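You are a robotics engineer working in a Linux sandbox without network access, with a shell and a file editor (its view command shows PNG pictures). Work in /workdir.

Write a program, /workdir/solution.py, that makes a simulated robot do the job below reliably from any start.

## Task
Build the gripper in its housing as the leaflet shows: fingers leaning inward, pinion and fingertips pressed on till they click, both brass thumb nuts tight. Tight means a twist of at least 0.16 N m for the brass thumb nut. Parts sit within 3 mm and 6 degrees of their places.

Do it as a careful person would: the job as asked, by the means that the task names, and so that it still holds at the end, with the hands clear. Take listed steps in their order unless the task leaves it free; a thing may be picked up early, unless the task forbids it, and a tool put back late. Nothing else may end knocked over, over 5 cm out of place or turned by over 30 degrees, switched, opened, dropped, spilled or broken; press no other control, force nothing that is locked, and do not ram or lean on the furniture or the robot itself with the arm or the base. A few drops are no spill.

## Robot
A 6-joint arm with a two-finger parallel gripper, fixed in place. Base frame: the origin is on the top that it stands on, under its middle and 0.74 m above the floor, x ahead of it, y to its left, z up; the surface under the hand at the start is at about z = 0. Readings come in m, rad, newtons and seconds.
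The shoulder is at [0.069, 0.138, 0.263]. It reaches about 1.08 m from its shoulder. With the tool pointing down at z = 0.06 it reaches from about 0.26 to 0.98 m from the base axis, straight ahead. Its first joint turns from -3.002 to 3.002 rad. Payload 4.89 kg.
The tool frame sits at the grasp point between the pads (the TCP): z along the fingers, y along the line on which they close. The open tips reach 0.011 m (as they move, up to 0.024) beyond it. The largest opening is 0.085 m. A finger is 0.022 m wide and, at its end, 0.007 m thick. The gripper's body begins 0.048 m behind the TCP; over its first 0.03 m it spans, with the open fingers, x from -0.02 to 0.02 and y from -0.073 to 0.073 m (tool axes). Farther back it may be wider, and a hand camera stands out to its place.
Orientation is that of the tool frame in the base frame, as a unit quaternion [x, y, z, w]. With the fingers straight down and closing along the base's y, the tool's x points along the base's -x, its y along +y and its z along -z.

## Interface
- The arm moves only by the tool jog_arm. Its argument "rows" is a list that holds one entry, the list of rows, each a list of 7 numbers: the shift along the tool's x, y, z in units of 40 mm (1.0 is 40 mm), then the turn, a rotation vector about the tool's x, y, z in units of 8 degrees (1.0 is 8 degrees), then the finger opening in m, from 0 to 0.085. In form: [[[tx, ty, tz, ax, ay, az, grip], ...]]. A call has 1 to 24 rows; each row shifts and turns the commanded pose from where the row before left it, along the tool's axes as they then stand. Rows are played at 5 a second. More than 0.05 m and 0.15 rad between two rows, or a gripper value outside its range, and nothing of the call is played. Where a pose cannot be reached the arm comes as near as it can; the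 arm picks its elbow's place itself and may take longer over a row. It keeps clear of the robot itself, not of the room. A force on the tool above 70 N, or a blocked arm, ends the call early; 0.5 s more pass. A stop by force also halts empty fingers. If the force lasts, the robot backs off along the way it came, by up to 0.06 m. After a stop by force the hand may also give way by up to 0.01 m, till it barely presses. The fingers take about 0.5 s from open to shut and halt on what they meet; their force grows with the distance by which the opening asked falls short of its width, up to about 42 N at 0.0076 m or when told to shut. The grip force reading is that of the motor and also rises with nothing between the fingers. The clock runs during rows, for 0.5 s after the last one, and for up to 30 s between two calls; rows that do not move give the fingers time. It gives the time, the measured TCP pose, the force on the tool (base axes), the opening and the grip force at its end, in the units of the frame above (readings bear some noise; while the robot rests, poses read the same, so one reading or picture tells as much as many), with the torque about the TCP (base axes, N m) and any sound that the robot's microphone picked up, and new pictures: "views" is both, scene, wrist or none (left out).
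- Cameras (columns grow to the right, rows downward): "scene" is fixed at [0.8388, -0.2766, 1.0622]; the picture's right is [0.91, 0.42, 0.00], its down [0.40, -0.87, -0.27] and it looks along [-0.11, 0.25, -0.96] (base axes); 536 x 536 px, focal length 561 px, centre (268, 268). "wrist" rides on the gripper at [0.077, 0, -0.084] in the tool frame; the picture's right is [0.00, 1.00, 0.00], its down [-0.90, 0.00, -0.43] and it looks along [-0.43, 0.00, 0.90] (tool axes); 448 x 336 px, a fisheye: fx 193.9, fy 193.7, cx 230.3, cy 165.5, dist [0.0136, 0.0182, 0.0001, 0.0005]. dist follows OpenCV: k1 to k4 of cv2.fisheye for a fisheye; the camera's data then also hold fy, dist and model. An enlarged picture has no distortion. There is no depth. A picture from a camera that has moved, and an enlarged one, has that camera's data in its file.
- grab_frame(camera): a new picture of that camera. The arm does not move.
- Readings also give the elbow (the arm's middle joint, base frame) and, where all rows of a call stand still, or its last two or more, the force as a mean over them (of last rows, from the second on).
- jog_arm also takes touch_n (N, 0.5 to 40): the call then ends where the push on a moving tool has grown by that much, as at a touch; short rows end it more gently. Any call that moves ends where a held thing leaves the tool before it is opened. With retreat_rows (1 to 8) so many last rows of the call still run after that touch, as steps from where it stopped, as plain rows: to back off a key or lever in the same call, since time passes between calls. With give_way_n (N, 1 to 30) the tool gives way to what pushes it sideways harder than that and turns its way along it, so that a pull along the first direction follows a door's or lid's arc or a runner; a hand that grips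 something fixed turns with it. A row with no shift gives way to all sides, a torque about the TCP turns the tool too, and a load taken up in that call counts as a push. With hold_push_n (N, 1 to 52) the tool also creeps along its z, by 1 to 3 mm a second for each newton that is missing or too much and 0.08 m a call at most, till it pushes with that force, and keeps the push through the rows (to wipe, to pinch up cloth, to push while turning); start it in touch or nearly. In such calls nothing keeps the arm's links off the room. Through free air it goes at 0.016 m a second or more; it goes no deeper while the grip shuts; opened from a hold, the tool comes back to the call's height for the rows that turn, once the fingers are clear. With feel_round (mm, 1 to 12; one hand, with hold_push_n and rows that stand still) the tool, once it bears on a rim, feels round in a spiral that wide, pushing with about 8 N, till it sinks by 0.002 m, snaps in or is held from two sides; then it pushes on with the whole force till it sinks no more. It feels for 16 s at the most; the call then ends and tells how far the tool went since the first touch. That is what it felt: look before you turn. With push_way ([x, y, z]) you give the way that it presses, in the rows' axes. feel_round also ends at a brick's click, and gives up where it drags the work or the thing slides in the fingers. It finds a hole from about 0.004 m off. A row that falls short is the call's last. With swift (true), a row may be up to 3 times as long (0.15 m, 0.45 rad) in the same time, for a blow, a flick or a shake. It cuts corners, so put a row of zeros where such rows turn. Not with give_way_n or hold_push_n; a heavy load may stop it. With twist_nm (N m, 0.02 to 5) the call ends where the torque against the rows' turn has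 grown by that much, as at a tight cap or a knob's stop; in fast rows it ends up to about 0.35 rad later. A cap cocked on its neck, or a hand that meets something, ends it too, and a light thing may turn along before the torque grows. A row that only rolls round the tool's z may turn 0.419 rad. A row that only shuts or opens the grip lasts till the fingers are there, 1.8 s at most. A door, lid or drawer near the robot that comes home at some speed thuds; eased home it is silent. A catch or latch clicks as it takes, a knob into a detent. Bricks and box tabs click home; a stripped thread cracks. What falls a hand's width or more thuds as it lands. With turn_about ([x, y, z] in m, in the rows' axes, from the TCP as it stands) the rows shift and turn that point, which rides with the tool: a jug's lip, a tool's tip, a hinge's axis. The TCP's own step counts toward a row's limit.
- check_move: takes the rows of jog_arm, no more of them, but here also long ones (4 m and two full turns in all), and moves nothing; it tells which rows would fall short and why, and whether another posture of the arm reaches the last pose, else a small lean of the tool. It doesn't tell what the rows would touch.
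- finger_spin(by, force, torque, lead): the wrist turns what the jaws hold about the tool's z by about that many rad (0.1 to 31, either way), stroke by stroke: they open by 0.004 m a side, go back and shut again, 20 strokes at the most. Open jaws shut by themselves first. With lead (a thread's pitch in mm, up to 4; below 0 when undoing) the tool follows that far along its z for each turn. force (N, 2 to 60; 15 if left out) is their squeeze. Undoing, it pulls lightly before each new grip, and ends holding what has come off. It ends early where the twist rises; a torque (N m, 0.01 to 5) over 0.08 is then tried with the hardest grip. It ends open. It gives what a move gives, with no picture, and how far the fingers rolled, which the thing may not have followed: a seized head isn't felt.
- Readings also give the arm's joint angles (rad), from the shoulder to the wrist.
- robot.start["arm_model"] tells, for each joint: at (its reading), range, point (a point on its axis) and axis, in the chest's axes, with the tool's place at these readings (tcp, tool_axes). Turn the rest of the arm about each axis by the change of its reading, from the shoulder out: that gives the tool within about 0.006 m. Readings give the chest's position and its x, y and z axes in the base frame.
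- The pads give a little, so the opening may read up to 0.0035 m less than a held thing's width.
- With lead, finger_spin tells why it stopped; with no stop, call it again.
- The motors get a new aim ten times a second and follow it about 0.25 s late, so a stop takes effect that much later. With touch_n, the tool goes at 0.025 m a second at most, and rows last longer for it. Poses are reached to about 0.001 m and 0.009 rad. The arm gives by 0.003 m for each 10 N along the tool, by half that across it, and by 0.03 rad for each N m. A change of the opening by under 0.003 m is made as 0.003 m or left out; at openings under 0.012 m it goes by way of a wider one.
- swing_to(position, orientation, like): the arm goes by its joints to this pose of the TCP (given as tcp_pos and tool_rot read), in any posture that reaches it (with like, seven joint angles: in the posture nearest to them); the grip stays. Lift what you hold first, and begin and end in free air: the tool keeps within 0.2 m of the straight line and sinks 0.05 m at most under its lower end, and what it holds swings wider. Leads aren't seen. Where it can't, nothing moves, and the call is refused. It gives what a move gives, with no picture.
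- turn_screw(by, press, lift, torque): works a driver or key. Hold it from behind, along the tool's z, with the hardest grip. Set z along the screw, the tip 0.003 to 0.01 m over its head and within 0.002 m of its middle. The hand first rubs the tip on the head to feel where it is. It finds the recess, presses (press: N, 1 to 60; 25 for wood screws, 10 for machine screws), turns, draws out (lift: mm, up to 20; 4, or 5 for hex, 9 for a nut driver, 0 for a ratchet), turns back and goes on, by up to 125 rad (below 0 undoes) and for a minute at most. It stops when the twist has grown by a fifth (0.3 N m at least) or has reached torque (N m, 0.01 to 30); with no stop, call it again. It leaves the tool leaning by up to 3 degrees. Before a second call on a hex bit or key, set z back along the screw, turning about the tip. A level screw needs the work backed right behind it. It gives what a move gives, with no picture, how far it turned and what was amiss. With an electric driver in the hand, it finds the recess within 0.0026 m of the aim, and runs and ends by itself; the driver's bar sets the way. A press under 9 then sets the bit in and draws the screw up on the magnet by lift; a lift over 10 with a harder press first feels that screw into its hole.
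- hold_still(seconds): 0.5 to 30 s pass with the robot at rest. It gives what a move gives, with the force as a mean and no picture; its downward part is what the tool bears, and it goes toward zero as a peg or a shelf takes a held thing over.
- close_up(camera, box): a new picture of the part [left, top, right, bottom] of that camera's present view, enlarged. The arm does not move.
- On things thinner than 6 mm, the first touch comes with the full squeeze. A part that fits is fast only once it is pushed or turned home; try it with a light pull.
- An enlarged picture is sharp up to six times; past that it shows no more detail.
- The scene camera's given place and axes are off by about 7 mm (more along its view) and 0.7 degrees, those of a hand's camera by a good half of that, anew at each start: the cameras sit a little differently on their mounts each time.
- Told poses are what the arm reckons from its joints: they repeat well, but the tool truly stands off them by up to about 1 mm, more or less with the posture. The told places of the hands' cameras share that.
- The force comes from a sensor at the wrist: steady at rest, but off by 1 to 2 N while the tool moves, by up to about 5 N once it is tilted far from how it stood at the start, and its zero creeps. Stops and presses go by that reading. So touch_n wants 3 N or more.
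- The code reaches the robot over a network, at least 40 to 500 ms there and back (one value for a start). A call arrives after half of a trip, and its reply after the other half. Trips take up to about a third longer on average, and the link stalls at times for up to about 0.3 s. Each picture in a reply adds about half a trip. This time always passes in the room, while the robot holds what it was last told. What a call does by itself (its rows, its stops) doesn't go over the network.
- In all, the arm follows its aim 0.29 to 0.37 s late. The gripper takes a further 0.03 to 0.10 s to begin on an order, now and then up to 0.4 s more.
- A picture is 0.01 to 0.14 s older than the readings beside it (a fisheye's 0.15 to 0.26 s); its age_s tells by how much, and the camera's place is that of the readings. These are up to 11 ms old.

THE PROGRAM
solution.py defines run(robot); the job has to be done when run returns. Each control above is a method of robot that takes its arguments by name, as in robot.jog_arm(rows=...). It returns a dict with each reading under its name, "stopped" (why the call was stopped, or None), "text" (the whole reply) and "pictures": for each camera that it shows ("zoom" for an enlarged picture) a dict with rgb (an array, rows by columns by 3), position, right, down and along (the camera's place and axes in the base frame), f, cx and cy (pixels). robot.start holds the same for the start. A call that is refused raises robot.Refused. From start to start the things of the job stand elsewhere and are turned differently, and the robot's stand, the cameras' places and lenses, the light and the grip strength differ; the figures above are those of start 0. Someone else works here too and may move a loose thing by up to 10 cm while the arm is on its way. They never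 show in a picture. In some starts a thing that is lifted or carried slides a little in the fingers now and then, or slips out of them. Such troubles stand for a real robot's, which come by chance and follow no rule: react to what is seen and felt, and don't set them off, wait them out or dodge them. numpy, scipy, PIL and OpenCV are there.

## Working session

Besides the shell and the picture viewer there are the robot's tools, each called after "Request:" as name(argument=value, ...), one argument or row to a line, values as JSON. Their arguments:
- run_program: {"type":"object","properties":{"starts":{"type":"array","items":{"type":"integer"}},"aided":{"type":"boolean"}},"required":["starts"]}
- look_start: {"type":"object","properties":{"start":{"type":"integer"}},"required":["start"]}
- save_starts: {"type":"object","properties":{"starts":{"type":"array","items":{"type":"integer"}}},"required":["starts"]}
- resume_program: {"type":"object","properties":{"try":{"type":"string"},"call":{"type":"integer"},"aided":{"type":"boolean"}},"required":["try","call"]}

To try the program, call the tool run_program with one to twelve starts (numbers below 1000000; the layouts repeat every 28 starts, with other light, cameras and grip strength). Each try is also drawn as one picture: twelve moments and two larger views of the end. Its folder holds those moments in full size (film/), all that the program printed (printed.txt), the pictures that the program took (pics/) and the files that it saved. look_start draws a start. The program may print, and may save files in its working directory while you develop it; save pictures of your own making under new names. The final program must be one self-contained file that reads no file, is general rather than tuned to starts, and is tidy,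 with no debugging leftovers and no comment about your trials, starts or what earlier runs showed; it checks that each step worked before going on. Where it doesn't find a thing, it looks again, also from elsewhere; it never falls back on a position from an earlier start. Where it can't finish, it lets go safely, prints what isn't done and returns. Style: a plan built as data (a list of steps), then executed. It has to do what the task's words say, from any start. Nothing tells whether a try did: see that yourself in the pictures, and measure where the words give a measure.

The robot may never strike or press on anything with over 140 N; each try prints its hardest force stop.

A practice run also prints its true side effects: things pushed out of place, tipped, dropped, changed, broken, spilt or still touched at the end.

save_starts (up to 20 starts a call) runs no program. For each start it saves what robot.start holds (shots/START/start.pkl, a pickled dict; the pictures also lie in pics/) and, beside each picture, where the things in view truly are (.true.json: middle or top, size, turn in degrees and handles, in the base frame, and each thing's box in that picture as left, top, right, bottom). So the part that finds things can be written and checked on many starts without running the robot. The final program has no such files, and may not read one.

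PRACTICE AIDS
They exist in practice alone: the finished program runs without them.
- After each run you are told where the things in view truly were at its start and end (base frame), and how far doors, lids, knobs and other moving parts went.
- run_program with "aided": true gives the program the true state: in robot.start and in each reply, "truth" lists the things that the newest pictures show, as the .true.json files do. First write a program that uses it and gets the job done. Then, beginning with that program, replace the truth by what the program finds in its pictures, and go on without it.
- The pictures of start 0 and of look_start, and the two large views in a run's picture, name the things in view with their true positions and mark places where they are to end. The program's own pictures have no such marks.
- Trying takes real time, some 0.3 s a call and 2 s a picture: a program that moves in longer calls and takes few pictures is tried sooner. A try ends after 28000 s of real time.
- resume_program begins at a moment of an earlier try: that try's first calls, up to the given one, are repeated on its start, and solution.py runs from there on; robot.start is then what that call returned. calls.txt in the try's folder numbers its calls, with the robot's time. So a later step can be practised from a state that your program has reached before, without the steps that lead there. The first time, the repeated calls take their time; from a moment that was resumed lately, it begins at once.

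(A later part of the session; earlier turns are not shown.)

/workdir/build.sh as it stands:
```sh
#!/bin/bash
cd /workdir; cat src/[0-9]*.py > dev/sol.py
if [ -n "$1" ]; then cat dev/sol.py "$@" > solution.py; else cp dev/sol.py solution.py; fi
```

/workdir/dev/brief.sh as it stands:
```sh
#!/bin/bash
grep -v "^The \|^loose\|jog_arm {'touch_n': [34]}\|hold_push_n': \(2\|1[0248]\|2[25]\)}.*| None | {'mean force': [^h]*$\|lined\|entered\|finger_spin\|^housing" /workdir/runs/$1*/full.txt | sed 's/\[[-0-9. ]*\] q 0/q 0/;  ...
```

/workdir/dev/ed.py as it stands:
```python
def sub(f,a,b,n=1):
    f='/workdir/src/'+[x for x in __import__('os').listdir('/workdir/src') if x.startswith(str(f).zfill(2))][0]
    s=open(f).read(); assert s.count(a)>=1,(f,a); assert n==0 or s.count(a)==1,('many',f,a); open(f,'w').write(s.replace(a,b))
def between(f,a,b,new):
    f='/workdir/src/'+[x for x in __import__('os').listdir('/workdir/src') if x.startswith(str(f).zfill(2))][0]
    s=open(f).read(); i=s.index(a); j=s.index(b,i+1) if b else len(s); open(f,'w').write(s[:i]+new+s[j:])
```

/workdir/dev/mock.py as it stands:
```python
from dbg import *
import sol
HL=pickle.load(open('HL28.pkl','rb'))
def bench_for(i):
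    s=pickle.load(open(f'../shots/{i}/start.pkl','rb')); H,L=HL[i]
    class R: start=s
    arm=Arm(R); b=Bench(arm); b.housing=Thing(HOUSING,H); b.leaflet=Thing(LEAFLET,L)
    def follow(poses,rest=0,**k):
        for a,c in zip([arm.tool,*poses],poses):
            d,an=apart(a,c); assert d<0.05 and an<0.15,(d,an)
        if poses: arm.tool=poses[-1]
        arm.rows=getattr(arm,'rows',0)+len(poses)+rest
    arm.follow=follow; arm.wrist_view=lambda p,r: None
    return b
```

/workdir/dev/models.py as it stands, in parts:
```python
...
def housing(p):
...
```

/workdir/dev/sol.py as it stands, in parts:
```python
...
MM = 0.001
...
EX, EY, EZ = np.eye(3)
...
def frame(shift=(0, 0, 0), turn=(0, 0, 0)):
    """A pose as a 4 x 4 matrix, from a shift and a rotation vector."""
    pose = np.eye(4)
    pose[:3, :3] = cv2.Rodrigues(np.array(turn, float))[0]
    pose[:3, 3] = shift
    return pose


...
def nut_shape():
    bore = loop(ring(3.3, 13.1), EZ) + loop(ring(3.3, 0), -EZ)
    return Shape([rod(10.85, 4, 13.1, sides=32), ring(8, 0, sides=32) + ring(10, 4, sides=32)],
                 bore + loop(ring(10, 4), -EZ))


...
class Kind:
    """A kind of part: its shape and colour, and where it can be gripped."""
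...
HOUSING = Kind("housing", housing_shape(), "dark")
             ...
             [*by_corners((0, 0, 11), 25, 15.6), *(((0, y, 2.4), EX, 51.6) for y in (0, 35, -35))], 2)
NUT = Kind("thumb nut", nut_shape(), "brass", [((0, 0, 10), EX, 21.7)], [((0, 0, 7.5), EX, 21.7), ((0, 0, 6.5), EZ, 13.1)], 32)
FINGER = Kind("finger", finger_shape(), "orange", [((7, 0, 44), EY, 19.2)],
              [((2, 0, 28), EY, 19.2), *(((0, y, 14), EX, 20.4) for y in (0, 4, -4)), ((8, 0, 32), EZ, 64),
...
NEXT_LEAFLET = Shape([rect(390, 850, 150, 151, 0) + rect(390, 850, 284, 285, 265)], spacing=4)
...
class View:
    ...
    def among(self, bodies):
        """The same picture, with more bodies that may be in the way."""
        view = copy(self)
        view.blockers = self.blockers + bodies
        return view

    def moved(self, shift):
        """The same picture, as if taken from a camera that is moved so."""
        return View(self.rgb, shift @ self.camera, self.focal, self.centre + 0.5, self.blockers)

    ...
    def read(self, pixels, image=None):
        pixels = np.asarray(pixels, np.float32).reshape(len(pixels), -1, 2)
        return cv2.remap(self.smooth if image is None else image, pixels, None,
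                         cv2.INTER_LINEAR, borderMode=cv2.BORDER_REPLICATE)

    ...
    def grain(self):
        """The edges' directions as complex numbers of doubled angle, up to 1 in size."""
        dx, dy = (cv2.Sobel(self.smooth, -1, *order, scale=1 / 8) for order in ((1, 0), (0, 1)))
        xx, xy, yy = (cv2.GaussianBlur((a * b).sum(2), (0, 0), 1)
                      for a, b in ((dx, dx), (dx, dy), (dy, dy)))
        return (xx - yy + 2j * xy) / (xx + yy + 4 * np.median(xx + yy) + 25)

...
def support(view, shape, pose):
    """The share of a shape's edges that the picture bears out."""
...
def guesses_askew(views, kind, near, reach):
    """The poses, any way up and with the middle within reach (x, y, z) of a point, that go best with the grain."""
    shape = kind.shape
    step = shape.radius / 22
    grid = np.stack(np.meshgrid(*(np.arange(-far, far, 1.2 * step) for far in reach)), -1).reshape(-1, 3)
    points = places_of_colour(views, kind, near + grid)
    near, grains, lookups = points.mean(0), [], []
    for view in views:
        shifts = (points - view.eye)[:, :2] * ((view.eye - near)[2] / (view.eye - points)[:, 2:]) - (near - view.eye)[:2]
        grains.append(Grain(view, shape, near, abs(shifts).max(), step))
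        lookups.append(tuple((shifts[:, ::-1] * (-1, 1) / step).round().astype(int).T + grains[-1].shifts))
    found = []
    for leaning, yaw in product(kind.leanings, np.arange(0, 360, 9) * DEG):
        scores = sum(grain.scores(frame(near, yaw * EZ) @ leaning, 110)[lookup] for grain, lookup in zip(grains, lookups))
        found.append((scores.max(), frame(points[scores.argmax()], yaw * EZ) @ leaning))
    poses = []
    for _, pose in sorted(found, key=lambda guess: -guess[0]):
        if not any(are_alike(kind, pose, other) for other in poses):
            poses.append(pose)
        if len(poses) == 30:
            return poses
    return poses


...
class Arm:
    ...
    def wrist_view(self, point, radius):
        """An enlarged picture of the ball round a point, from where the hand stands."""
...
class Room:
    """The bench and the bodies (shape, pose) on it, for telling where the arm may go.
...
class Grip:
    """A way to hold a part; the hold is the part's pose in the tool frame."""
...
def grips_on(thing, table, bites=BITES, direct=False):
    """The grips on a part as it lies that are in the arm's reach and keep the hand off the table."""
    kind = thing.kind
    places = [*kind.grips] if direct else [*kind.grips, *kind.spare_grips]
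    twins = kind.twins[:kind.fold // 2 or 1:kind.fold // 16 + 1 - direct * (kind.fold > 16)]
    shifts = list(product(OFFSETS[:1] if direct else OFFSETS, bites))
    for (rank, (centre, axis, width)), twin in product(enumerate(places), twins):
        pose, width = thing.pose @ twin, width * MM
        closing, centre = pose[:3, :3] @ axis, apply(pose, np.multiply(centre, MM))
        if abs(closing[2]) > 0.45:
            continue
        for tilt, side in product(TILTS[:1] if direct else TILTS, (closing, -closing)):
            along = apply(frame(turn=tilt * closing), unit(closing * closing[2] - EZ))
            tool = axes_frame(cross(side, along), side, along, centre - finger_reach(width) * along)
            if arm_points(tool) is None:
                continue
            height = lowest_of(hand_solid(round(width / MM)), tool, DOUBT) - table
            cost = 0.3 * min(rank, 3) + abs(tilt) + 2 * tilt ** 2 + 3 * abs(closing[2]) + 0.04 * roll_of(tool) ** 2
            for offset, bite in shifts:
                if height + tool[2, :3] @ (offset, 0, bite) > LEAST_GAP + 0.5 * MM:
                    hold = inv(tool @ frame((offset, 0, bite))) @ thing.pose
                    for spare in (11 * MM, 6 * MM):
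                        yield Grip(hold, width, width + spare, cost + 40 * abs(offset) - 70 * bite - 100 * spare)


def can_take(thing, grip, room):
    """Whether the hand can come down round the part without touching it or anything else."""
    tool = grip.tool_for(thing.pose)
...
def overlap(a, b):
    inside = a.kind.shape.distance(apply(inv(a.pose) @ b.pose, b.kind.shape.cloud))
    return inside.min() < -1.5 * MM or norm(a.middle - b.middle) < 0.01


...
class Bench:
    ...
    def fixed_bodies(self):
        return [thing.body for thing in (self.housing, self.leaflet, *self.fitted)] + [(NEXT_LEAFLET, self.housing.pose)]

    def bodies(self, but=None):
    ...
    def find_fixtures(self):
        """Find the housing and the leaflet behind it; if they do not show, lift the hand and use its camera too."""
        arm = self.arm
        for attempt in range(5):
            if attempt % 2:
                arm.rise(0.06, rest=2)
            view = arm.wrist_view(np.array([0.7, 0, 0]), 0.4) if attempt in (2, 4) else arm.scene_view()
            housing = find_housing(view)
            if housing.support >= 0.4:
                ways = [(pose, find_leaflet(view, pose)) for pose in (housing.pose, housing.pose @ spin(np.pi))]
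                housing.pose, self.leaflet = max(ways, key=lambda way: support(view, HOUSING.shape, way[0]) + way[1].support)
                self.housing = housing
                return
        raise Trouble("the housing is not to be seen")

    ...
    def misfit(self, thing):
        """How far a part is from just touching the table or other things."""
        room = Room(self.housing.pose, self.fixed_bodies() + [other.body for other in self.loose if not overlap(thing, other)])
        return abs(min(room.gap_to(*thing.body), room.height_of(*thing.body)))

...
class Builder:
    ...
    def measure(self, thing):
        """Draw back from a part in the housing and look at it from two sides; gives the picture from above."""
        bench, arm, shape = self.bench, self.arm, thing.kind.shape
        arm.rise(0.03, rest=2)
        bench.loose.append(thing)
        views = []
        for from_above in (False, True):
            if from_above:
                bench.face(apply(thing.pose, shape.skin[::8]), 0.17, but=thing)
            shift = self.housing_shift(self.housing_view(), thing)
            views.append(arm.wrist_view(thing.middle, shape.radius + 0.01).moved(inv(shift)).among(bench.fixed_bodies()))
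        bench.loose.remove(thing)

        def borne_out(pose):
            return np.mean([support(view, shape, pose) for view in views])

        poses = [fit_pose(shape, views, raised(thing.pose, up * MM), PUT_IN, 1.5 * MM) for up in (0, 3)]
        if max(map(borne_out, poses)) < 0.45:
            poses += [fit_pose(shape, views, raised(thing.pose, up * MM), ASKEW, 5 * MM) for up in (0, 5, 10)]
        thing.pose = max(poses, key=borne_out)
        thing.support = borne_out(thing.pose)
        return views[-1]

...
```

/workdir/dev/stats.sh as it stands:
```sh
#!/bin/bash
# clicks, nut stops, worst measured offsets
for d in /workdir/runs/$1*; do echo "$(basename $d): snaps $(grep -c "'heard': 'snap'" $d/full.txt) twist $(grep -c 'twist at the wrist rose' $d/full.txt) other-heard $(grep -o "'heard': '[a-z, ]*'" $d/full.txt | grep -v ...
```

```bash
cd /workdir/dev && cat > /tmp/e1.py <<'EOF'
from ed import *
sub(20,'''NUT = Kind("thumb nut", nut_shape(), "brass", [((0, 0, 10), EX, 21.7)], [((0, 0, 7.5), EX, 21.7), ((0, 0, 6.5), EZ, 13.1)], 32)''',
'''NUT = Kind("thumb nut", nut_shape(), "brass", [((0, 0, 10), EX, 21.7)],
           [((0, 0, 7.5), EX, 21.7), ((0, 0, 6.5), EZ, 13.1)], 32)''')
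sub(30,'''        shifts = (points - view.eye)[:, :2] * ((view.eye - near)[2] / (view.eye - points)[:, 2:]) - (near - view.eye)[:2]
''','''        rays, to_near = points - view.eye, near - view.eye
        shifts = rays[:, :2] * to_near[2] / rays[:, 2:] - to_near[:2]
''')
sub(30,'''        scores = sum(grain.scores(frame(near, yaw * EZ) @ leaning, 110)[lookup] for grain, lookup in zip(grains, lookups))
''','''        pose = frame(near, yaw * EZ) @ leaning
        scores = sum(grain.scores(pose, 110)[lookup] for grain, lookup in zip(grains, lookups))
''')
sub(70,'''        return [thing.body for thing in (self.housing, self.leaflet, *self.fitted)] + [(NEXT_LEAFLET, self.housing.pose)]
''','''        return [self.housing.body, self.leaflet.body, *(thing.body for thing in self.fitted),
                (NEXT_LEAFLET, self.housing.pose)]
''')
sub(70,'''                housing.pose, self.leaflet = max(ways, key=lambda way: support(view, HOUSING.shape, way[0]) + way[1].support)
                self.housing = housing
''','''                merits = [support(view, HOUSING.shape, pose) + leaflet.support for pose, leaflet in ways]
                housing.pose, self.leaflet = ways[np.argmax(merits)]
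                self.housing = housing
''')
sub(70,'''        room = Room(self.housing.pose, self.fixed_bodies() + [other.body for other in self.loose if not overlap(thing, other)])
''','''        others = [other.body for other in self.loose if not overlap(thing, other)]
        room = Room(self.housing.pose, self.fixed_bodies() + others)
''')
sub(80,'''            views.append(arm.wrist_view(thing.middle, shape.radius + 0.01).moved(inv(shift)).among(bench.fixed_bodies()))
''','''            view = arm.wrist_view(thing.middle, shape.radius + 0.01)
            views.append(view.moved(inv(shift)).among(bench.fixed_bodies()))
''')
sub(65,'''                    hold = inv(tool @ frame((offset, 0, bite))) @ thing.pose
                    for spare in (11 * MM, 6 * MM):
                        yield Grip(hold, width, width + spare, cost + 40 * abs(offset) - 70 * bite - 100 * spare)
''','''                    hold = inv(tool @ frame((offset, 0, bite))) @ thing.pose
                    risk = 40 * abs(offset) - 70 * bite
                    if kind.fold > 2:   # a round part squeezes out of the pads' corners
                        risk += 400 * max(0, abs(offset) - bite - 2 * MM)
                    for spare in (11 * MM, 6 * MM):
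                        yield Grip(hold, width, width + spare, cost + risk - 100 * spare)
''')
EOF
python -c "exec(open('/tmp/e1.py').read())" && cd .. && ./build.sh && python dev/lint.py && cd dev && timeout 550 python t8.py 0 2>&1 | tail -30
```

```text
stored only set()
unknown attr set()
long [] lines 2035
0 rvo(40) ion(39) ack>15/15(12) ack(12) ate>25/25(15) nut(21) nut>25/25(21) ger(19) ger(19) tip>45/45(19) tip[3.6]>0/0>35/55(19) 24s
1 rvo(40) ion(39) ack(12) ack(12) ate(15) nut(21) nut>15/15(21) ger(19) ger(19) tip>45/45(19) tip>0/0>45/45(19) 11s
2 rvo>0/0(40) ion(39) ack(12) ack(12) ate(15) nut(21) nut(21) ger>15/15(19) ger(19) tip>15/50(19) tip[4.7]>15/15>35/55(19) 16s
3 rvo>15/15(40) ion(39) ack>25/25(12) ack>25/25(12) ate(15) nut(21) nut(21) ger(19) ger(19) tip>45/45(19) tip>45/45(19) 8s
4 rvo(40) ion(39) ack(12) ack(12) ate(15) nut(21) nut>15/15(21) ger(19) ger(19) tip[4.2]>25/50(19) tip>45/45(19) 5s
5 rvo>0/0(40) ion(39) ack(12) ack(12) ate(15) nut>15/15(21) nut>35/35(21) ger(19) ger(19) tip[4.1]>0/0>45/45(19) tip>45/45(19) 11s
6 rvo(40) ion(39) ack(12) ack(12) ate(15) nut>15/15(21) nut(21) ger(19) ger>0/0(19) tip>45/45(19) tip>45/45(19) 10s
7 rvo>0/0(40) ion(39) ack(12) ack>25/25(12) ate>15/15(15) nut(21) nut>15/15(21) ger[3.7]>0/0(19) ger(19) tip>45/45(19) tip>45/45(19) 12s
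8 rvo(40) ion(39) ack(12) ack(12) ate(15) nut(21) nut(21) ger(19) ger>0/0(19) tip>35/55(19) tip>45/45(19) 7s
9 rvo(40) ion(39) ack(12) ack>0/0(12) ate(15) nut(21) nut>25/25(21) ger(19) ger>0/0(19) tip>45/45(19) tip>25/65(19) 10s
10 rvo(40) ion(39) ack(12) ack>15/15(12) ate(15) nut(21) nut>15/15(21) ger(19) ger(19) tip>25/50(19) tip>45/45(19) 8s
11 rvo[3.7](40) ion(39) ack(12) ack>35/35(12) ate(15) nut(21) nut(21) ger(19) ger(19) tip[3.1]>0/0>35/55(19) tip>45/45(19) 11s
12 rvo>15/15(40) ion(39) ack[4.4](12) ack(12) ate(15) nut>15/15(21) nut(21) ger(19) ger(19) tip>15/65(19) tip>45/45(19) 10s
13 rvo(40) ion(39) ack[3.5](12) ack>15/15(12) ate>15/15(15) nut>15/15(21) nut(21) ger(19) ger(19) tip[4.5]>0/0>45/45(19) tip>15/50(19) 15s
14 rvo(40) ion(39) ack(12) ack(12) ate(15) nut>15/15(21) nut(21) ger>0/0(19) ger>0/0(19) tip>45/45(19) tip>45/45(19) 14s
15 rvo(40) ion(39) ack(12) ack[3.9](12) ate>25/25(15) nut(21) nut>15/15(21) ger(19) ger(19) tip>45/45(19) tip>35/45(19) 8s
16 rvo(40) ion(39) ack(12) ack(12) ate(15) nut(21) nut(21) ger(19) ger>0/0(19) tip>45/45(19) tip>45/45(19) 7s
17 rvo(40) ion(39) ack(12) ack(12) ate(15) nut(21) nut(21) ger(19) ger>0/0(19) tip>15/15>35/55(19) tip>25/50(19) 14s
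18 rvo>15/15(40) ion(39) ack(12) ack(12) ate>35/35(15) nut>35/35(21) nut(21) ger(19) ger(19) tip>0/0>45/45(19) tip>45/45(19) 9s
19 rvo(40) ion(39) ack(12) ack(12) ate(15) nut>15/15(21) nut>35/35(21) ger(19) ger(19) tip>0/0>45/45(19) tip>0/0>45/45(19) 12s
20 rvo(40) ion(39) ack(12) ack(12) ate>35/35(15) nut>15/15(21) nut>15/15(21) ger(19) ger(19) tip>25/65(19) tip>45/45(19) 8s
21 rvo(40) ion(39) ack(12) ack(12) ate(15) nut(21) nut>15/15(21) ger(19) ger(19) tip>15/15>45/45(19) tip>15/50(19) 13s
22 rvo(40) ion(39) ack>15/15(12) ack(12) ate(15) nut(21) nut>25/25(21) ger(19) ger[4.8](19) tip>25/45(19) tip>45/45(19) 9s
23 rvo(40) ion(39) ack(12) ack>45/45(12) ate(15) nut(21) nut(21) ger(19) ger>15/15(19) tip>45/45(19) tip>45/45(19) 10s
24 rvo>0/0(40) ion(39) ack(12) ack(12) ate(15) nut>25/25(21) nut(21) ger(19) ger(19) tip[4.8]>25/25>45/45(19) tip>0/0>45/45(19) 15s
25 rvo(40) ion(39) ack(12) ack(12) ate>25/25(15) nut>15/15(21) nut(21) ger[3.6](19) ger(19) tip>15/50(19) tip>45/45(19) 8s
26 rvo[4.4]>0/0(40) ion(39) ack(10) ack(12) ate(15) nut(21) nut(21) ger(19) ger>0/0(19) tip>15/15>45/45(19) tip>25/50(19) 20s
27 rvo(40) ion(39) ack(12) ack(12) ate>35/35(15) nut(21) nut(21) ger(19) ger(19) tip>45/45(19) tip>0/0>45/45(19) 8s
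```

```bash
cd /workdir && ./build.sh dev/log.py
```

```text
(no output)
```

Request:
run_program(
  starts=[62,63,65,66],
)

```text
start 62: the program ran to its end; ended at 1244 s after 506 calls; force stops 0; side effects: none; picture: runs/038_start62/film.png
truly, at the start (base frame, m): servo middle [0.092, -0.712, 0.022], turned 158.0 degrees; toothed rack middle [0.152, -0.843, 0.016], turned 160.0 degrees; gripper finger middle [0.307, -0.553, 0.032], turned -179.0 degrees; toothed rack middle [0.287, -0.872, 0.016], turned -30.0 degrees; gripper finger middle [0.146, -0.776, 0.032], turned 76.0 degrees; cover plate middle [0.082, -0.598, 0.009], turned -29.0 degrees; pinion middle [0.328, -0.422, 0.005], turned -13.0 degrees; fingertip middle [0.296, -0.49, 0.008], turned 91.0 degrees; fingertip middle [0.194, -0.597, 0.008], turned -16.0 degrees; brass thumb nut middle [0.171, -0.97, 0.007], turned 34.0 degrees; brass thumb nut middle [0.35, -0.803, 0.007], turned -123.0 degrees
truly, at the end (base frame, m): servo middle [0.23, -0.72, 0.054], turned -90.0 degrees; toothed rack middle [0.219, -0.691, 0.086], turned -90.0 degrees; gripper finger middle [0.23, -0.76, 0.11], turned 90.0 degrees; toothed rack middle [0.241, -0.73, 0.086], turned 90.0 degrees; gripper finger middle [0.23, -0.661, 0.11], turned -90.0 degrees; cover plate middle [0.23, -0.71, 0.089], turned -90.0 degrees; fingertip middle [0.23, -0.667, 0.146], turned -89.0 degrees; fingertip middle [0.23, -0.754, 0.146], turned 90.0 degrees; brass thumb nut middle [0.184, -0.71, 0.091], turned -6.0 degrees; brass thumb nut middle [0.276, -0.71, 0.091], turned -173.0 degrees; leaflet middle [0.496, -0.778, 0.133], turned -94.0 degrees; roller middle [0.14, -1.07, 0.008], turned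 -90.0 degrees; roller middle [0.185, -1.093, 0.008], turned -90.0 degrees; roller middle [0.14, -1.115, 0.008], turned -90.0 degrees; roller middle [0.185, -1.138, 0.008], turned -90.0 degrees
   SLID [ 0.6  -0.25  0.48 -0.   -0.    0.14] q 0.84 gap 39.2 pic 46
   SLID [ 0.79 -0.17  0.21  0.   -0.    0.03] q 0.84 gap 12.0 pic 59
Trouble: the arm stopped on its way: stopped in row 5: the held thing left the tool; the commanded pose is now the measured one.
 done 11

start 63: the program ran to its end; ended at 1320 s after 469 calls; force stops 0; side effects: none; picture: runs/038_start63/film.png
truly, at the start (base frame, m): servo middle [0.549, -0.392, 0.022], turned 30.0 degrees; toothed rack middle [0.571, -0.615, 0.016], turned 139.0 degrees; gripper finger middle [0.594, -0.458, 0.032], turned 161.0 degrees; toothed rack middle [0.832, -0.61, 0.016], turned -152.0 degrees; gripper finger middle [0.504, -0.225, 0.032], turned -70.0 degrees; cover plate middle [0.726, -0.321, 0.009], turned -160.0 degrees; pinion middle [0.593, -0.214, 0.005], turned -159.0 degrees; fingertip middle [0.531, -0.315, 0.008], turned 80.0 degrees; fingertip middle [0.412, -0.339, 0.008], turned 29.0 degrees; brass thumb nut middle [0.633, -0.538, 0.007], turned -127.0 degrees; brass thumb nut middle [0.715, -0.658, 0.007], turned -118.0 degrees
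truly, at the end (base frame, m): toothed rack middle [0.686, -0.416, 0.086], turned 135.0 degrees; gripper finger middle [0.7, -0.445, 0.11], turned 135.0 degrees; toothed rack middle [0.643, -0.404, 0.086], turned -45.0 degrees; gripper finger middle [0.63, -0.375, 0.11], turned -45.0 degrees; cover plate middle [0.665, -0.41, 0.088], turned 135.0 degrees; fingertip middle [0.531, -0.315, 0.008], turned 80.0 degrees; fingertip middle [0.431, -0.347, 0.012], turned 161.0 degrees; brass thumb nut middle [0.697, -0.378, 0.091], turned -158.0 degrees; brass thumb nut middle [0.632, -0.443, 0.091], turned -132.0 degrees
Trouble: there is no clear way for the arm.
Trouble: the arm stopped on its way: stopped in row 2: the held thing left the tool; the commanded pose is now the measured one.
Trouble: the thumb nut did not come up.
Trouble: something is in the way of the fingertip.
Trouble: something is in the way of the fingertip.
Trouble: something is in the way of the fingertip.
Trouble: something is in the way of the fingertip.
Not done: first fingertip, second fingertip
 done 9
BUG NoneType: None

start 65: the program ran to its end; ended at 1194 s after 503 calls; force stops 0; side effects: none; picture: runs/038_start65/film.png
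truly, at the start (base frame, m): servo middle [0.361, -0.364, 0.022], turned 114.0 degrees; toothed rack middle [0.706, -0.368, 0.016], turned 162.0 degrees; gripper finger middle [0.564, -0.29, 0.032], turned -84.0 degrees; toothed rack middle [0.692, -0.496, 0.016], turned -74.0 degrees; gripper finger middle [0.579, -0.499, 0.032], turned -70.0 degrees; cover plate middle [0.644, -0.618, 0.009], turned 40.0 degrees; pinion middle [0.428, -0.294, 0.005], turned -100.0 degrees; fingertip middle [0.495, -0.315, 0.008], turned -105.0 degrees; fingertip middle [0.486, -0.134, 0.008], turned -142.0 degrees; brass thumb nut middle [0.513, -0.517, 0.007], turned -48.0 degrees; brass thumb nut middle [0.906, -0.528, 0.007], turned -10.0 degrees
truly, at the end (base frame, m): servo middle [0.601, -0.418, 0.054], turned -45.0 degrees; toothed rack middle [0.573, -0.405, 0.086], turned -45.0 degrees; gripper finger middle [0.559, -0.376, 0.11], turned -45.0 degrees; toothed rack middle [0.616, -0.418, 0.086], turned 135.0 degrees; gripper finger middle [0.629, -0.446, 0.11], turned 135.0 degrees; cover plate middle [0.594, -0.411, 0.089], turned 135.0 degrees; fingertip middle [0.625, -0.442, 0.146], turned 135.0 degrees; fingertip middle [0.563, -0.381, 0.146], turned 45.0 degrees; brass thumb nut middle [0.561, -0.443, 0.091], turned -75.0 degrees; brass thumb nut middle [0.626, -0.378, 0.091], turned -80.0 degrees; leaflet middle [0.799, -0.235, 0.133], turned -42.0 degrees; roller middle [0.785, -0.728, 0.008], turned -45.0 degrees; roller middle [0.833, -0.713, 0.008], turned -45.0 degrees
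   SLID [-1.3  -0.18  1.96  0.    2.07 -0.01] q 0.77 gap 19.2 pic 151
   SLID [ 0.05 -0.    7.46 -0.    0.41  0.02] q 0.42 gap 15.7 pic 171
 done 11

start 66: the program ran to its end; ended at 1063 s after 442 calls; force stops 0; side effects: none; picture: runs/038_start66/film.png
truly, at the start (base frame, m): servo middle [0.573, -0.216, 0.022], turned 100.0 degrees; toothed rack middle [0.707, -0.465, 0.016], turned -150.0 degrees; gripper finger middle [0.533, -0.357, 0.032], turned -75.0 degrees; toothed rack middle [0.788, -0.575, 0.016], turned 139.0 degrees; gripper finger middle [0.438, -0.186, 0.032], turned -101.0 degrees; cover plate middle [0.727, -0.264, 0.009], turned -163.0 degrees; pinion middle [0.456, -0.304, 0.005], turned 21.0 degrees; fingertip middle [0.611, -0.129, 0.008], turned 173.0 degrees; fingertip middle [0.475, -0.439, 0.008], turned -6.0 degrees; brass thumb nut middle [0.612, -0.538, 0.007], turned 3.0 degrees; brass thumb nut middle [0.734, -0.641, 0.007], turned -2.0 degrees; leaflet middle [0.837, -0.129, 0.133], turned -43.0 degrees
truly, at the end (base frame, m): servo middle [0.672, -0.347, 0.054], turned -44.0 degrees; toothed rack middle [0.686, -0.346, 0.086], turned 135.0 degrees; gripper finger middle [0.631, -0.305, 0.11], turned -45.0 degrees; toothed rack middle [0.644, -0.334, 0.086], turned -45.0 degrees; gripper finger middle [0.7, -0.374, 0.11], turned 135.0 degrees; cover plate middle [0.664, -0.339, 0.089], turned 135.0 degrees; fingertip middle [0.696, -0.37, 0.146], turned 135.0 degrees; fingertip middle [0.635, -0.31, 0.146], turned 135.0 degrees; brass thumb nut middle [0.697, -0.307, 0.091], turned -26.0 degrees; brass thumb nut middle [0.632, -0.372, 0.091], turned 1.0 degrees; leaflet middle [0.837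, -0.129, 0.133], turned -43.0 degrees; roller middle [0.856, -0.658, 0.008], turned -45.0 degrees; roller middle [0.904, -0.642, 0.008], turned -45.0 degrees; roller middle [0.887, -0.689, 0.008], turned -45.0 degrees
   SLID [-1.77  0.12  0.58  0.   -6.08 -0.24] q 0.92 gap 12.1 pic 56
Trouble: there is no clear way for the arm.
   SLID [-0.65  0.06  0.14 -0.   -4.65  0.05] q 0.62 gap 16.0 pic 84
   SLID [ 0.02  0.24  3.1  -0.    0.43 -0.18] q 0.77 gap 16.0 pic 89
 done 11
```

```bash
cd /workdir && dev/stats.sh 038; dev/brief.sh 038_start63 | cut -c1-170
```

```text
038_start62: snaps 3 twist 2 other-heard  feel 1 pressedFalse 0 measured 13 minq q 0.75 took 17 q 0.70 q 0.70  inspect -> 0.73 -> 0.76  None 2 study 1
038_start63: snaps 1 twist 2 other-heard  feel 2 pressedFalse 0 measured 10 minq q 0.75 took 16 q 0.44 q 0.47  inspect -> 0.67 -> 0.70  None 0 study 2
038_start65: snaps 3 twist 2 other-heard  feel 0 pressedFalse 2 measured 15 minq q 0.46 took 17 q 0.42 q 0.64  inspect -> 0.62 -> 0.70  None 0 study 0
038_start66: snaps 3 twist 2 other-heard  feel 1 pressedFalse 0 measured 11 minq q 0.73 took 16 q 0.65 q 0.70  inspect -> 0.73 -> 0.74  None 0 study 0
== servo call 45 t 109.3
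   inspect servo q 0.75 -> 0.74 [ 549. -391.   22.] up 1.00 pic 23
   took w20 tilt 0 q 0.51 gap 19.9 pic 25
   inspect servo q 0.74 -> 0.67 [ 474. -431.   22.] up 1.00 pic 29
   took w40 tilt 0 q 0.47 gap 40.1 pic 31
   measured q 0.84 pic 41
== pinion call 90 t 208.8
   inspect pinion q 0.75 -> 0.85 [ 593. -213.    4.] up 1.00 pic 43
   took w39 tilt 0 q 0.84 gap 39.1 pic 45
   #110 jog_arm {'hold_push_n': 22} | None | {'mean force': [-3.99, 4.12, 19.54], 'heard': 'snap'} z 94.8 F [-3.6, 4.7, 19.5] gap 39.1
   pressed True [-0.47  0.32  0.67]
   measured q 0.85 pic 53
== first rack call 119 t 264.2
   inspect rack q 0.71 -> 0.71 [ 832. -609.   16.] up 1.00 pic 55
   took w12 tilt 25 q 0.65 gap 12.0 pic 57
   inspect rack q 0.70 -> 0.74 [ 453. -496.   16.] up 1.00 pic 61
   took w12 tilt 0 q 0.71 gap 12.0 pic 63
   measured q 0.89 pic 71
== second rack call 160 t 360.1
   inspect rack q 0.73 -> 0.80 [ 571. -615.   16.] up 1.00 pic 73
   took w12 tilt 0 q 0.78 gap 12.0 pic 75
   measured q 0.88 pic 84
== cover plate call 188 t 418.4
   inspect cover plate q 0.89 -> 0.91 [ 726. -321.    9.] up 1.00 pic 86
   took w16 tilt 0 q 0.82 gap 16.1 pic 88
Trouble: there is no clear way for the arm.
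   inspect cover plate q 0.86 -> 0.70 [ 453. -496.    9.] up 1.00 pic 92
   took w16 tilt 0 q 0.72 gap 16.1 pic 94
   measured q 0.86 pic 104
== first thumb nut call 235 t 521.1
   inspect thumb nut q 0.76 -> 0.82 [ 634. -538.    7.] up 1.00 pic 106
   took w22 tilt 0 q 0.70 gap 22.1 pic 108
   screwed True 6.7
   measured q 0.75 pic 116
== second thumb nut call 262 t 718.8
   inspect thumb nut q 0.76 -> 0.77 [ 714. -658.    7.] up 1.00 pic 118
   took w22 tilt 15 q 0.71 gap 21.6 pic 120
   inspect thumb nut q 0.79 -> 0.86 [ 559. -559.    7.] up 1.00 pic 124
   took w22 tilt 0 q 0.67 gap 22.1 pic 126
   #297 jog_arm {'hold_push_n': 12, 'feel_round': 2} | stopped in row 3: it sank and bears again, or is held from two sides | {'mean force': [-0.85, 1
   #300 jog_arm {'touch_n': 12} | stopped in row 2: the held thing left the tool | {} z 146.2 F [1.1, 0.2, -0.1] gap 13.7
Trouble: the arm stopped on its way: stopped in row 2: the held thing left the tool
   study thumb nut [ 633. -447.   85.] -> 0.80 [ 632. -442.   98.] up [-0.01  0.    1.  ] pic 135
   #319 jog_arm {} | stopped in row 3: the held thing left the tool | {} z 169.6 F [0.9, 0.0, -0.3] gap 11.3
Trouble: the thumb nut did not come up.
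   study thumb nut [ 633. -443.   85.] -> 0.73 [ 632. -443.   99.] up [ 0. -0.  1.] pic 141
   took w22 tilt 0 q 0.68 gap 22.1 pic 143
   #347 jog_arm {'hold_push_n': 12, 'feel_round': 2} | stopped in row 3: it sank and bears again, or is held from two sides | {'mean force': [1.14, 0.
   screwed True 6.4
   measured q 0.77 pic 151
== first finger call 358 t 1089.4
   inspect finger q 0.77 -> 0.80 [ 504. -225.   32.] up 1.00 pic 153
   took w19 tilt 0 q 0.44 gap 19.2 pic 155
   measured q 0.90 pic 163
== second finger call 382 t 1135.0
   inspect finger q 0.71 -> 0.79 [ 594. -457.   32.] up 1.00 pic 165
   took w19 tilt 15 q 0.56 gap 18.7 pic 167
   inspect finger q 0.86 -> 0.96 [ 517. -474.   32.] up 1.00 pic 171
   took w19 tilt 0 q 0.57 gap 18.7 pic 173
   measured q 0.83 pic 182
== first fingertip call 427 t 1221.8
   inspect fingertip q 0.77 -> 0.93 [ 412. -339.    8.] up -0.00 pic 184
   took w19 tilt 45 q 0.84 gap 18.5 pic 186
Trouble: something is in the way of the fingertip.
Trouble: something is in the way of the fingertip.
Trouble: something is in the way of the fingertip.
Trouble: something is in the way of the fingertip.
Not done: first fingertip, second fingertip
```

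```bash
cd /workdir && sed -n '/== first fingertip/,$p' runs/038_start65/full.txt | cut -c1-200; cat dev/show.py
```

```text
== first fingertip call 362 t 965.7 cpu 172
   inspect fingertip q 0.64 -> 0.76 [ 486. -135.    9.] up -0.00 pic 163
   took w19 tilt 45 [ 0.68 -0.02 -0.32  0.   -0.   -0.01] q 0.94 gap 18.2 pic 165
   #377 jog_arm {'touch_n': 3} | stopped in row 6: the force on the tool changed by as much as was asked | {} z 28.1 F [1.5, 2.0, 1.0] gap 18.2
   inspect fingertip q 0.50 -> 0.62 [ 445. -220.   12.] up 1.00 pic 169
   SLID [ 0.05 -0.    7.46 -0.    0.41  0.02] q 0.42 gap 15.7 pic 171
   took w19 tilt 0 [ 1.05 -0.    7.16 -0.    0.41  0.02] q 0.42 gap 15.7 pic 171
   lined [ 0.27  0.31 11.46  0.07 -0.19 -0.14] seen [ 0.06 -0.43  0.07] pic 175
   #395 jog_arm {'touch_n': 4} | stopped in row 8: the force on the tool changed by as much as was asked | {} z 174.1 F [0.0, -0.3, 0.9] gap 16.0
   entered [ 0.77  0.81  0.28  0.31  0.3  -0.1 ]
   #396 jog_arm {'hold_push_n': 10} | None | {'mean force': [0.41, 0.05, 7.45]} z 173.6 F [0.8, 0.1, 9.8] gap 16.0
   #397 jog_arm {'hold_push_n': 14} | None | {'mean force': [-0.24, 0.94, 11.93]} z 172.0 F [-0.7, 1.6, 13.7] gap 16.0
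   #398 jog_arm {'hold_push_n': 18} | None | {'mean force': [-0.19, 2.3, 17.24]} z 172.0 F [0.2, 2.1, 18.9] gap 16.0
   #399 jog_arm {'hold_push_n': 22} | None | {'mean force': [0.0, 2.14, 19.46]} z 170.9 F [-0.3, 2.3, 19.6] gap 16.0
   #400 jog_arm {'hold_push_n': 25} | None | {'mean force': [-0.47, 2.77, 22.8]} z 169.1 F [-0.3, 3.2, 23.6] gap 16.0
   #401 jog_arm {'hold_push_n': 2} | None | {'mean force': [0.24, 0.6, 7.02]} z 169.2 F [0.2, 0.0, 2.2] gap 16.0
   pressed False [ 0.2   0.67 -4.62]
   measured [ 0.62  0.64 -0.56  0.32  0.29 -0.39] q 0.50 pic 179
   #410 jog_arm {'touch_n': 4} | stopped in row 8: the force on the tool changed by as much as was asked | {} z 184.9 F [0.3, 0.1, 1.0] gap 0.0
   #411 jog_arm {'hold_push_n': 15} | None | {'mean force': [1.12, -0.19, 11.99]} z 183.3 F [1.2, -0.1, 14.3] gap 0.0
   #412 jog_arm {'hold_push_n': 25} | None | {'mean force': [1.65, 0.01, 20.2], 'heard': 'snap'} z 181.8 F [1.7, 0.3, 21.5] gap 0.0
   #413 jog_arm {'hold_push_n': 2} | None | {'mean force': [1.13, -0.26, 7.56]} z 181.6 F [0.9, 0.1, 3.4] gap 0.0
   measured [-0.99 -0.36  7.62  2.57  0.69 -1.51] q 0.46 pic 183
   #422 jog_arm {'hold_push_n': 2} | None | {'mean force': [-0.03, -0.35, -0.35]} z 182.1 F [0.0, -0.4, -0.2] gap 0.0
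   measured [-3.13 -0.5  12.64  3.2  -4.89 -0.15] q 0.50 pic 187
   measured [-3.79 -1.24 20.7   3.87 -0.59  0.91] q 0.48 pic 191
The first fingertip is in.
== second fingertip call 440 t 1090.1 cpu 193
   inspect fingertip q 0.69 -> 0.88 [ 495. -315.    9.] up -0.00 pic 193
   took w23 tilt 0 [-0.46 -0.63 -0.38 -0.    0.    0.04] q 0.82 gap 22.4 pic 195
   #455 jog_arm {'touch_n': 3} | stopped in row 6: the force on the tool changed by as much as was asked | {} z 25.7 F [0.1, -0.5, 0.4] gap 22.4
   inspect fingertip q 0.75 -> 0.89 [ 467. -283.    9.] up -0.00 pic 199
   took w19 tilt 45 [ 0.13  0.01  0.29  0.   -0.   -0.  ] q 0.88 gap 18.2 pic 201
   #472 jog_arm {'touch_n': 3} | stopped in row 7: the force on the tool changed by as much as was asked | {} z 28.2 F [1.0, 2.5, 1.1] gap 18.2
   inspect fingertip q 0.46 -> 0.79 [ 489. -263.   12.] up 1.00 pic 205
   took w19 tilt 0 [ 0.48 -0.01  0.28  0.   -0.01 -0.02] q 0.90 gap 18.2 pic 207
   lined [-0.04  0.18 10.94 -0.21 -0.07 -0.26] seen [-0.05  0.1  -0.24] pic 211
   #490 jog_arm {'touch_n': 4} | stopped in row 6: the force on the tool changed by as much as was asked | {} z 173.2 F [0.2, 0.6, 0.8] gap 19.2
   #491 jog_arm {'hold_push_n': 12} | None | {'mean force': [-0.93, 1.02, 7.84]} z 170.8 F [-1.2, 1.0, 10.0] gap 19.2
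   #492 jog_arm {'hold_push_n': 2} | None | {'mean force': [-0.01, 0.08, 3.79]} z 170.9 F [0.2, -0.3, 2.1] gap 18.9
   entered [ 0.35  0.37  4.28 -0.09 -0.05  0.28]
   #493 jog_arm {'hold_push_n': 10} | None | {'mean force': [-0.74, 0.72, 7.97]} z 170.7 F [-0.9, 1.0, 10.1] gap 18.9
   #494 jog_arm {'hold_push_n': 14} | None | {'mean force': [-0.56, 0.31, 7.71], 'heard': 'snap'} z 166.9 F [-0.6, 0.5, 5.6] gap 18.9
   #495 jog_arm {'hold_push_n': 2} | None | {'mean force': [-0.01, -0.23, 3.13]} z 166.9 F [-0.2, -0.2, 1.9] gap 18.9
   pressed True [0.05 0.62 0.28]
   measured [ 0.64 -0.45  1.34 -0.01  0.37  0.04] q 0.84 pic 215
The second fingertip is in.
from dbg import *
# show.py run first last [cols]  : views with their fits
d=load(sys.argv[1]); K={k.name:k for k in (*SOUGHT,)}
idx=[int(a) for a in sys.argv[2].split(',')] if len(sys.argv)>2 else None
if idx is None:
    for i,m in enumerate(d['views']): print(i,m['tag'].replace('<_',' ').split(' ')[0][:14]+':'+m['step'][:1]+m['step'][-3:],end=' | ')
else:
    T=[]
    for i in idx:
        v,m=d['V'][i],d['views'][i]; it=[]
        if 'after' in m: it=[(K[m['kind']].shape,m['tool']@m['after'])]
        elif m.get('found'): it=[(K[m['found'][0]].shape,m['found'][1])]
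        T.append(overlay(v,it,text=f"{i} {m['tag']}"))
    sheet(T,'/tmp/m.png',int(sys.argv[3]) if len(sys.argv)>3 else 3)
```

```bash
cd /workdir/dev && timeout 200 python show.py 038_start65 163,165,168,169,170,171,179,183,191 3 && cp /tmp/m.png /tmp/m65.png; sed -n '/== first fingertip/,$p' ../runs/038_start63/full.txt | cut -c1-200; timeout 200 python show.py 038_start63 184,186,187,188,189,190 3
```

```text
== first fingertip call 427 t 1221.8 cpu 194
   inspect fingertip q 0.77 -> 0.93 [ 412. -339.    8.] up -0.00 pic 184
   took w19 tilt 45 [ 0.28  0.   -0.17 -0.    0.01  0.03] q 0.84 gap 18.5 pic 186
Trouble: something is in the way of the fingertip.
Trouble: something is in the way of the fingertip.
Trouble: something is in the way of the fingertip.
Trouble: something is in the way of the fingertip.
Not done: first fingertip, second fingertip
```

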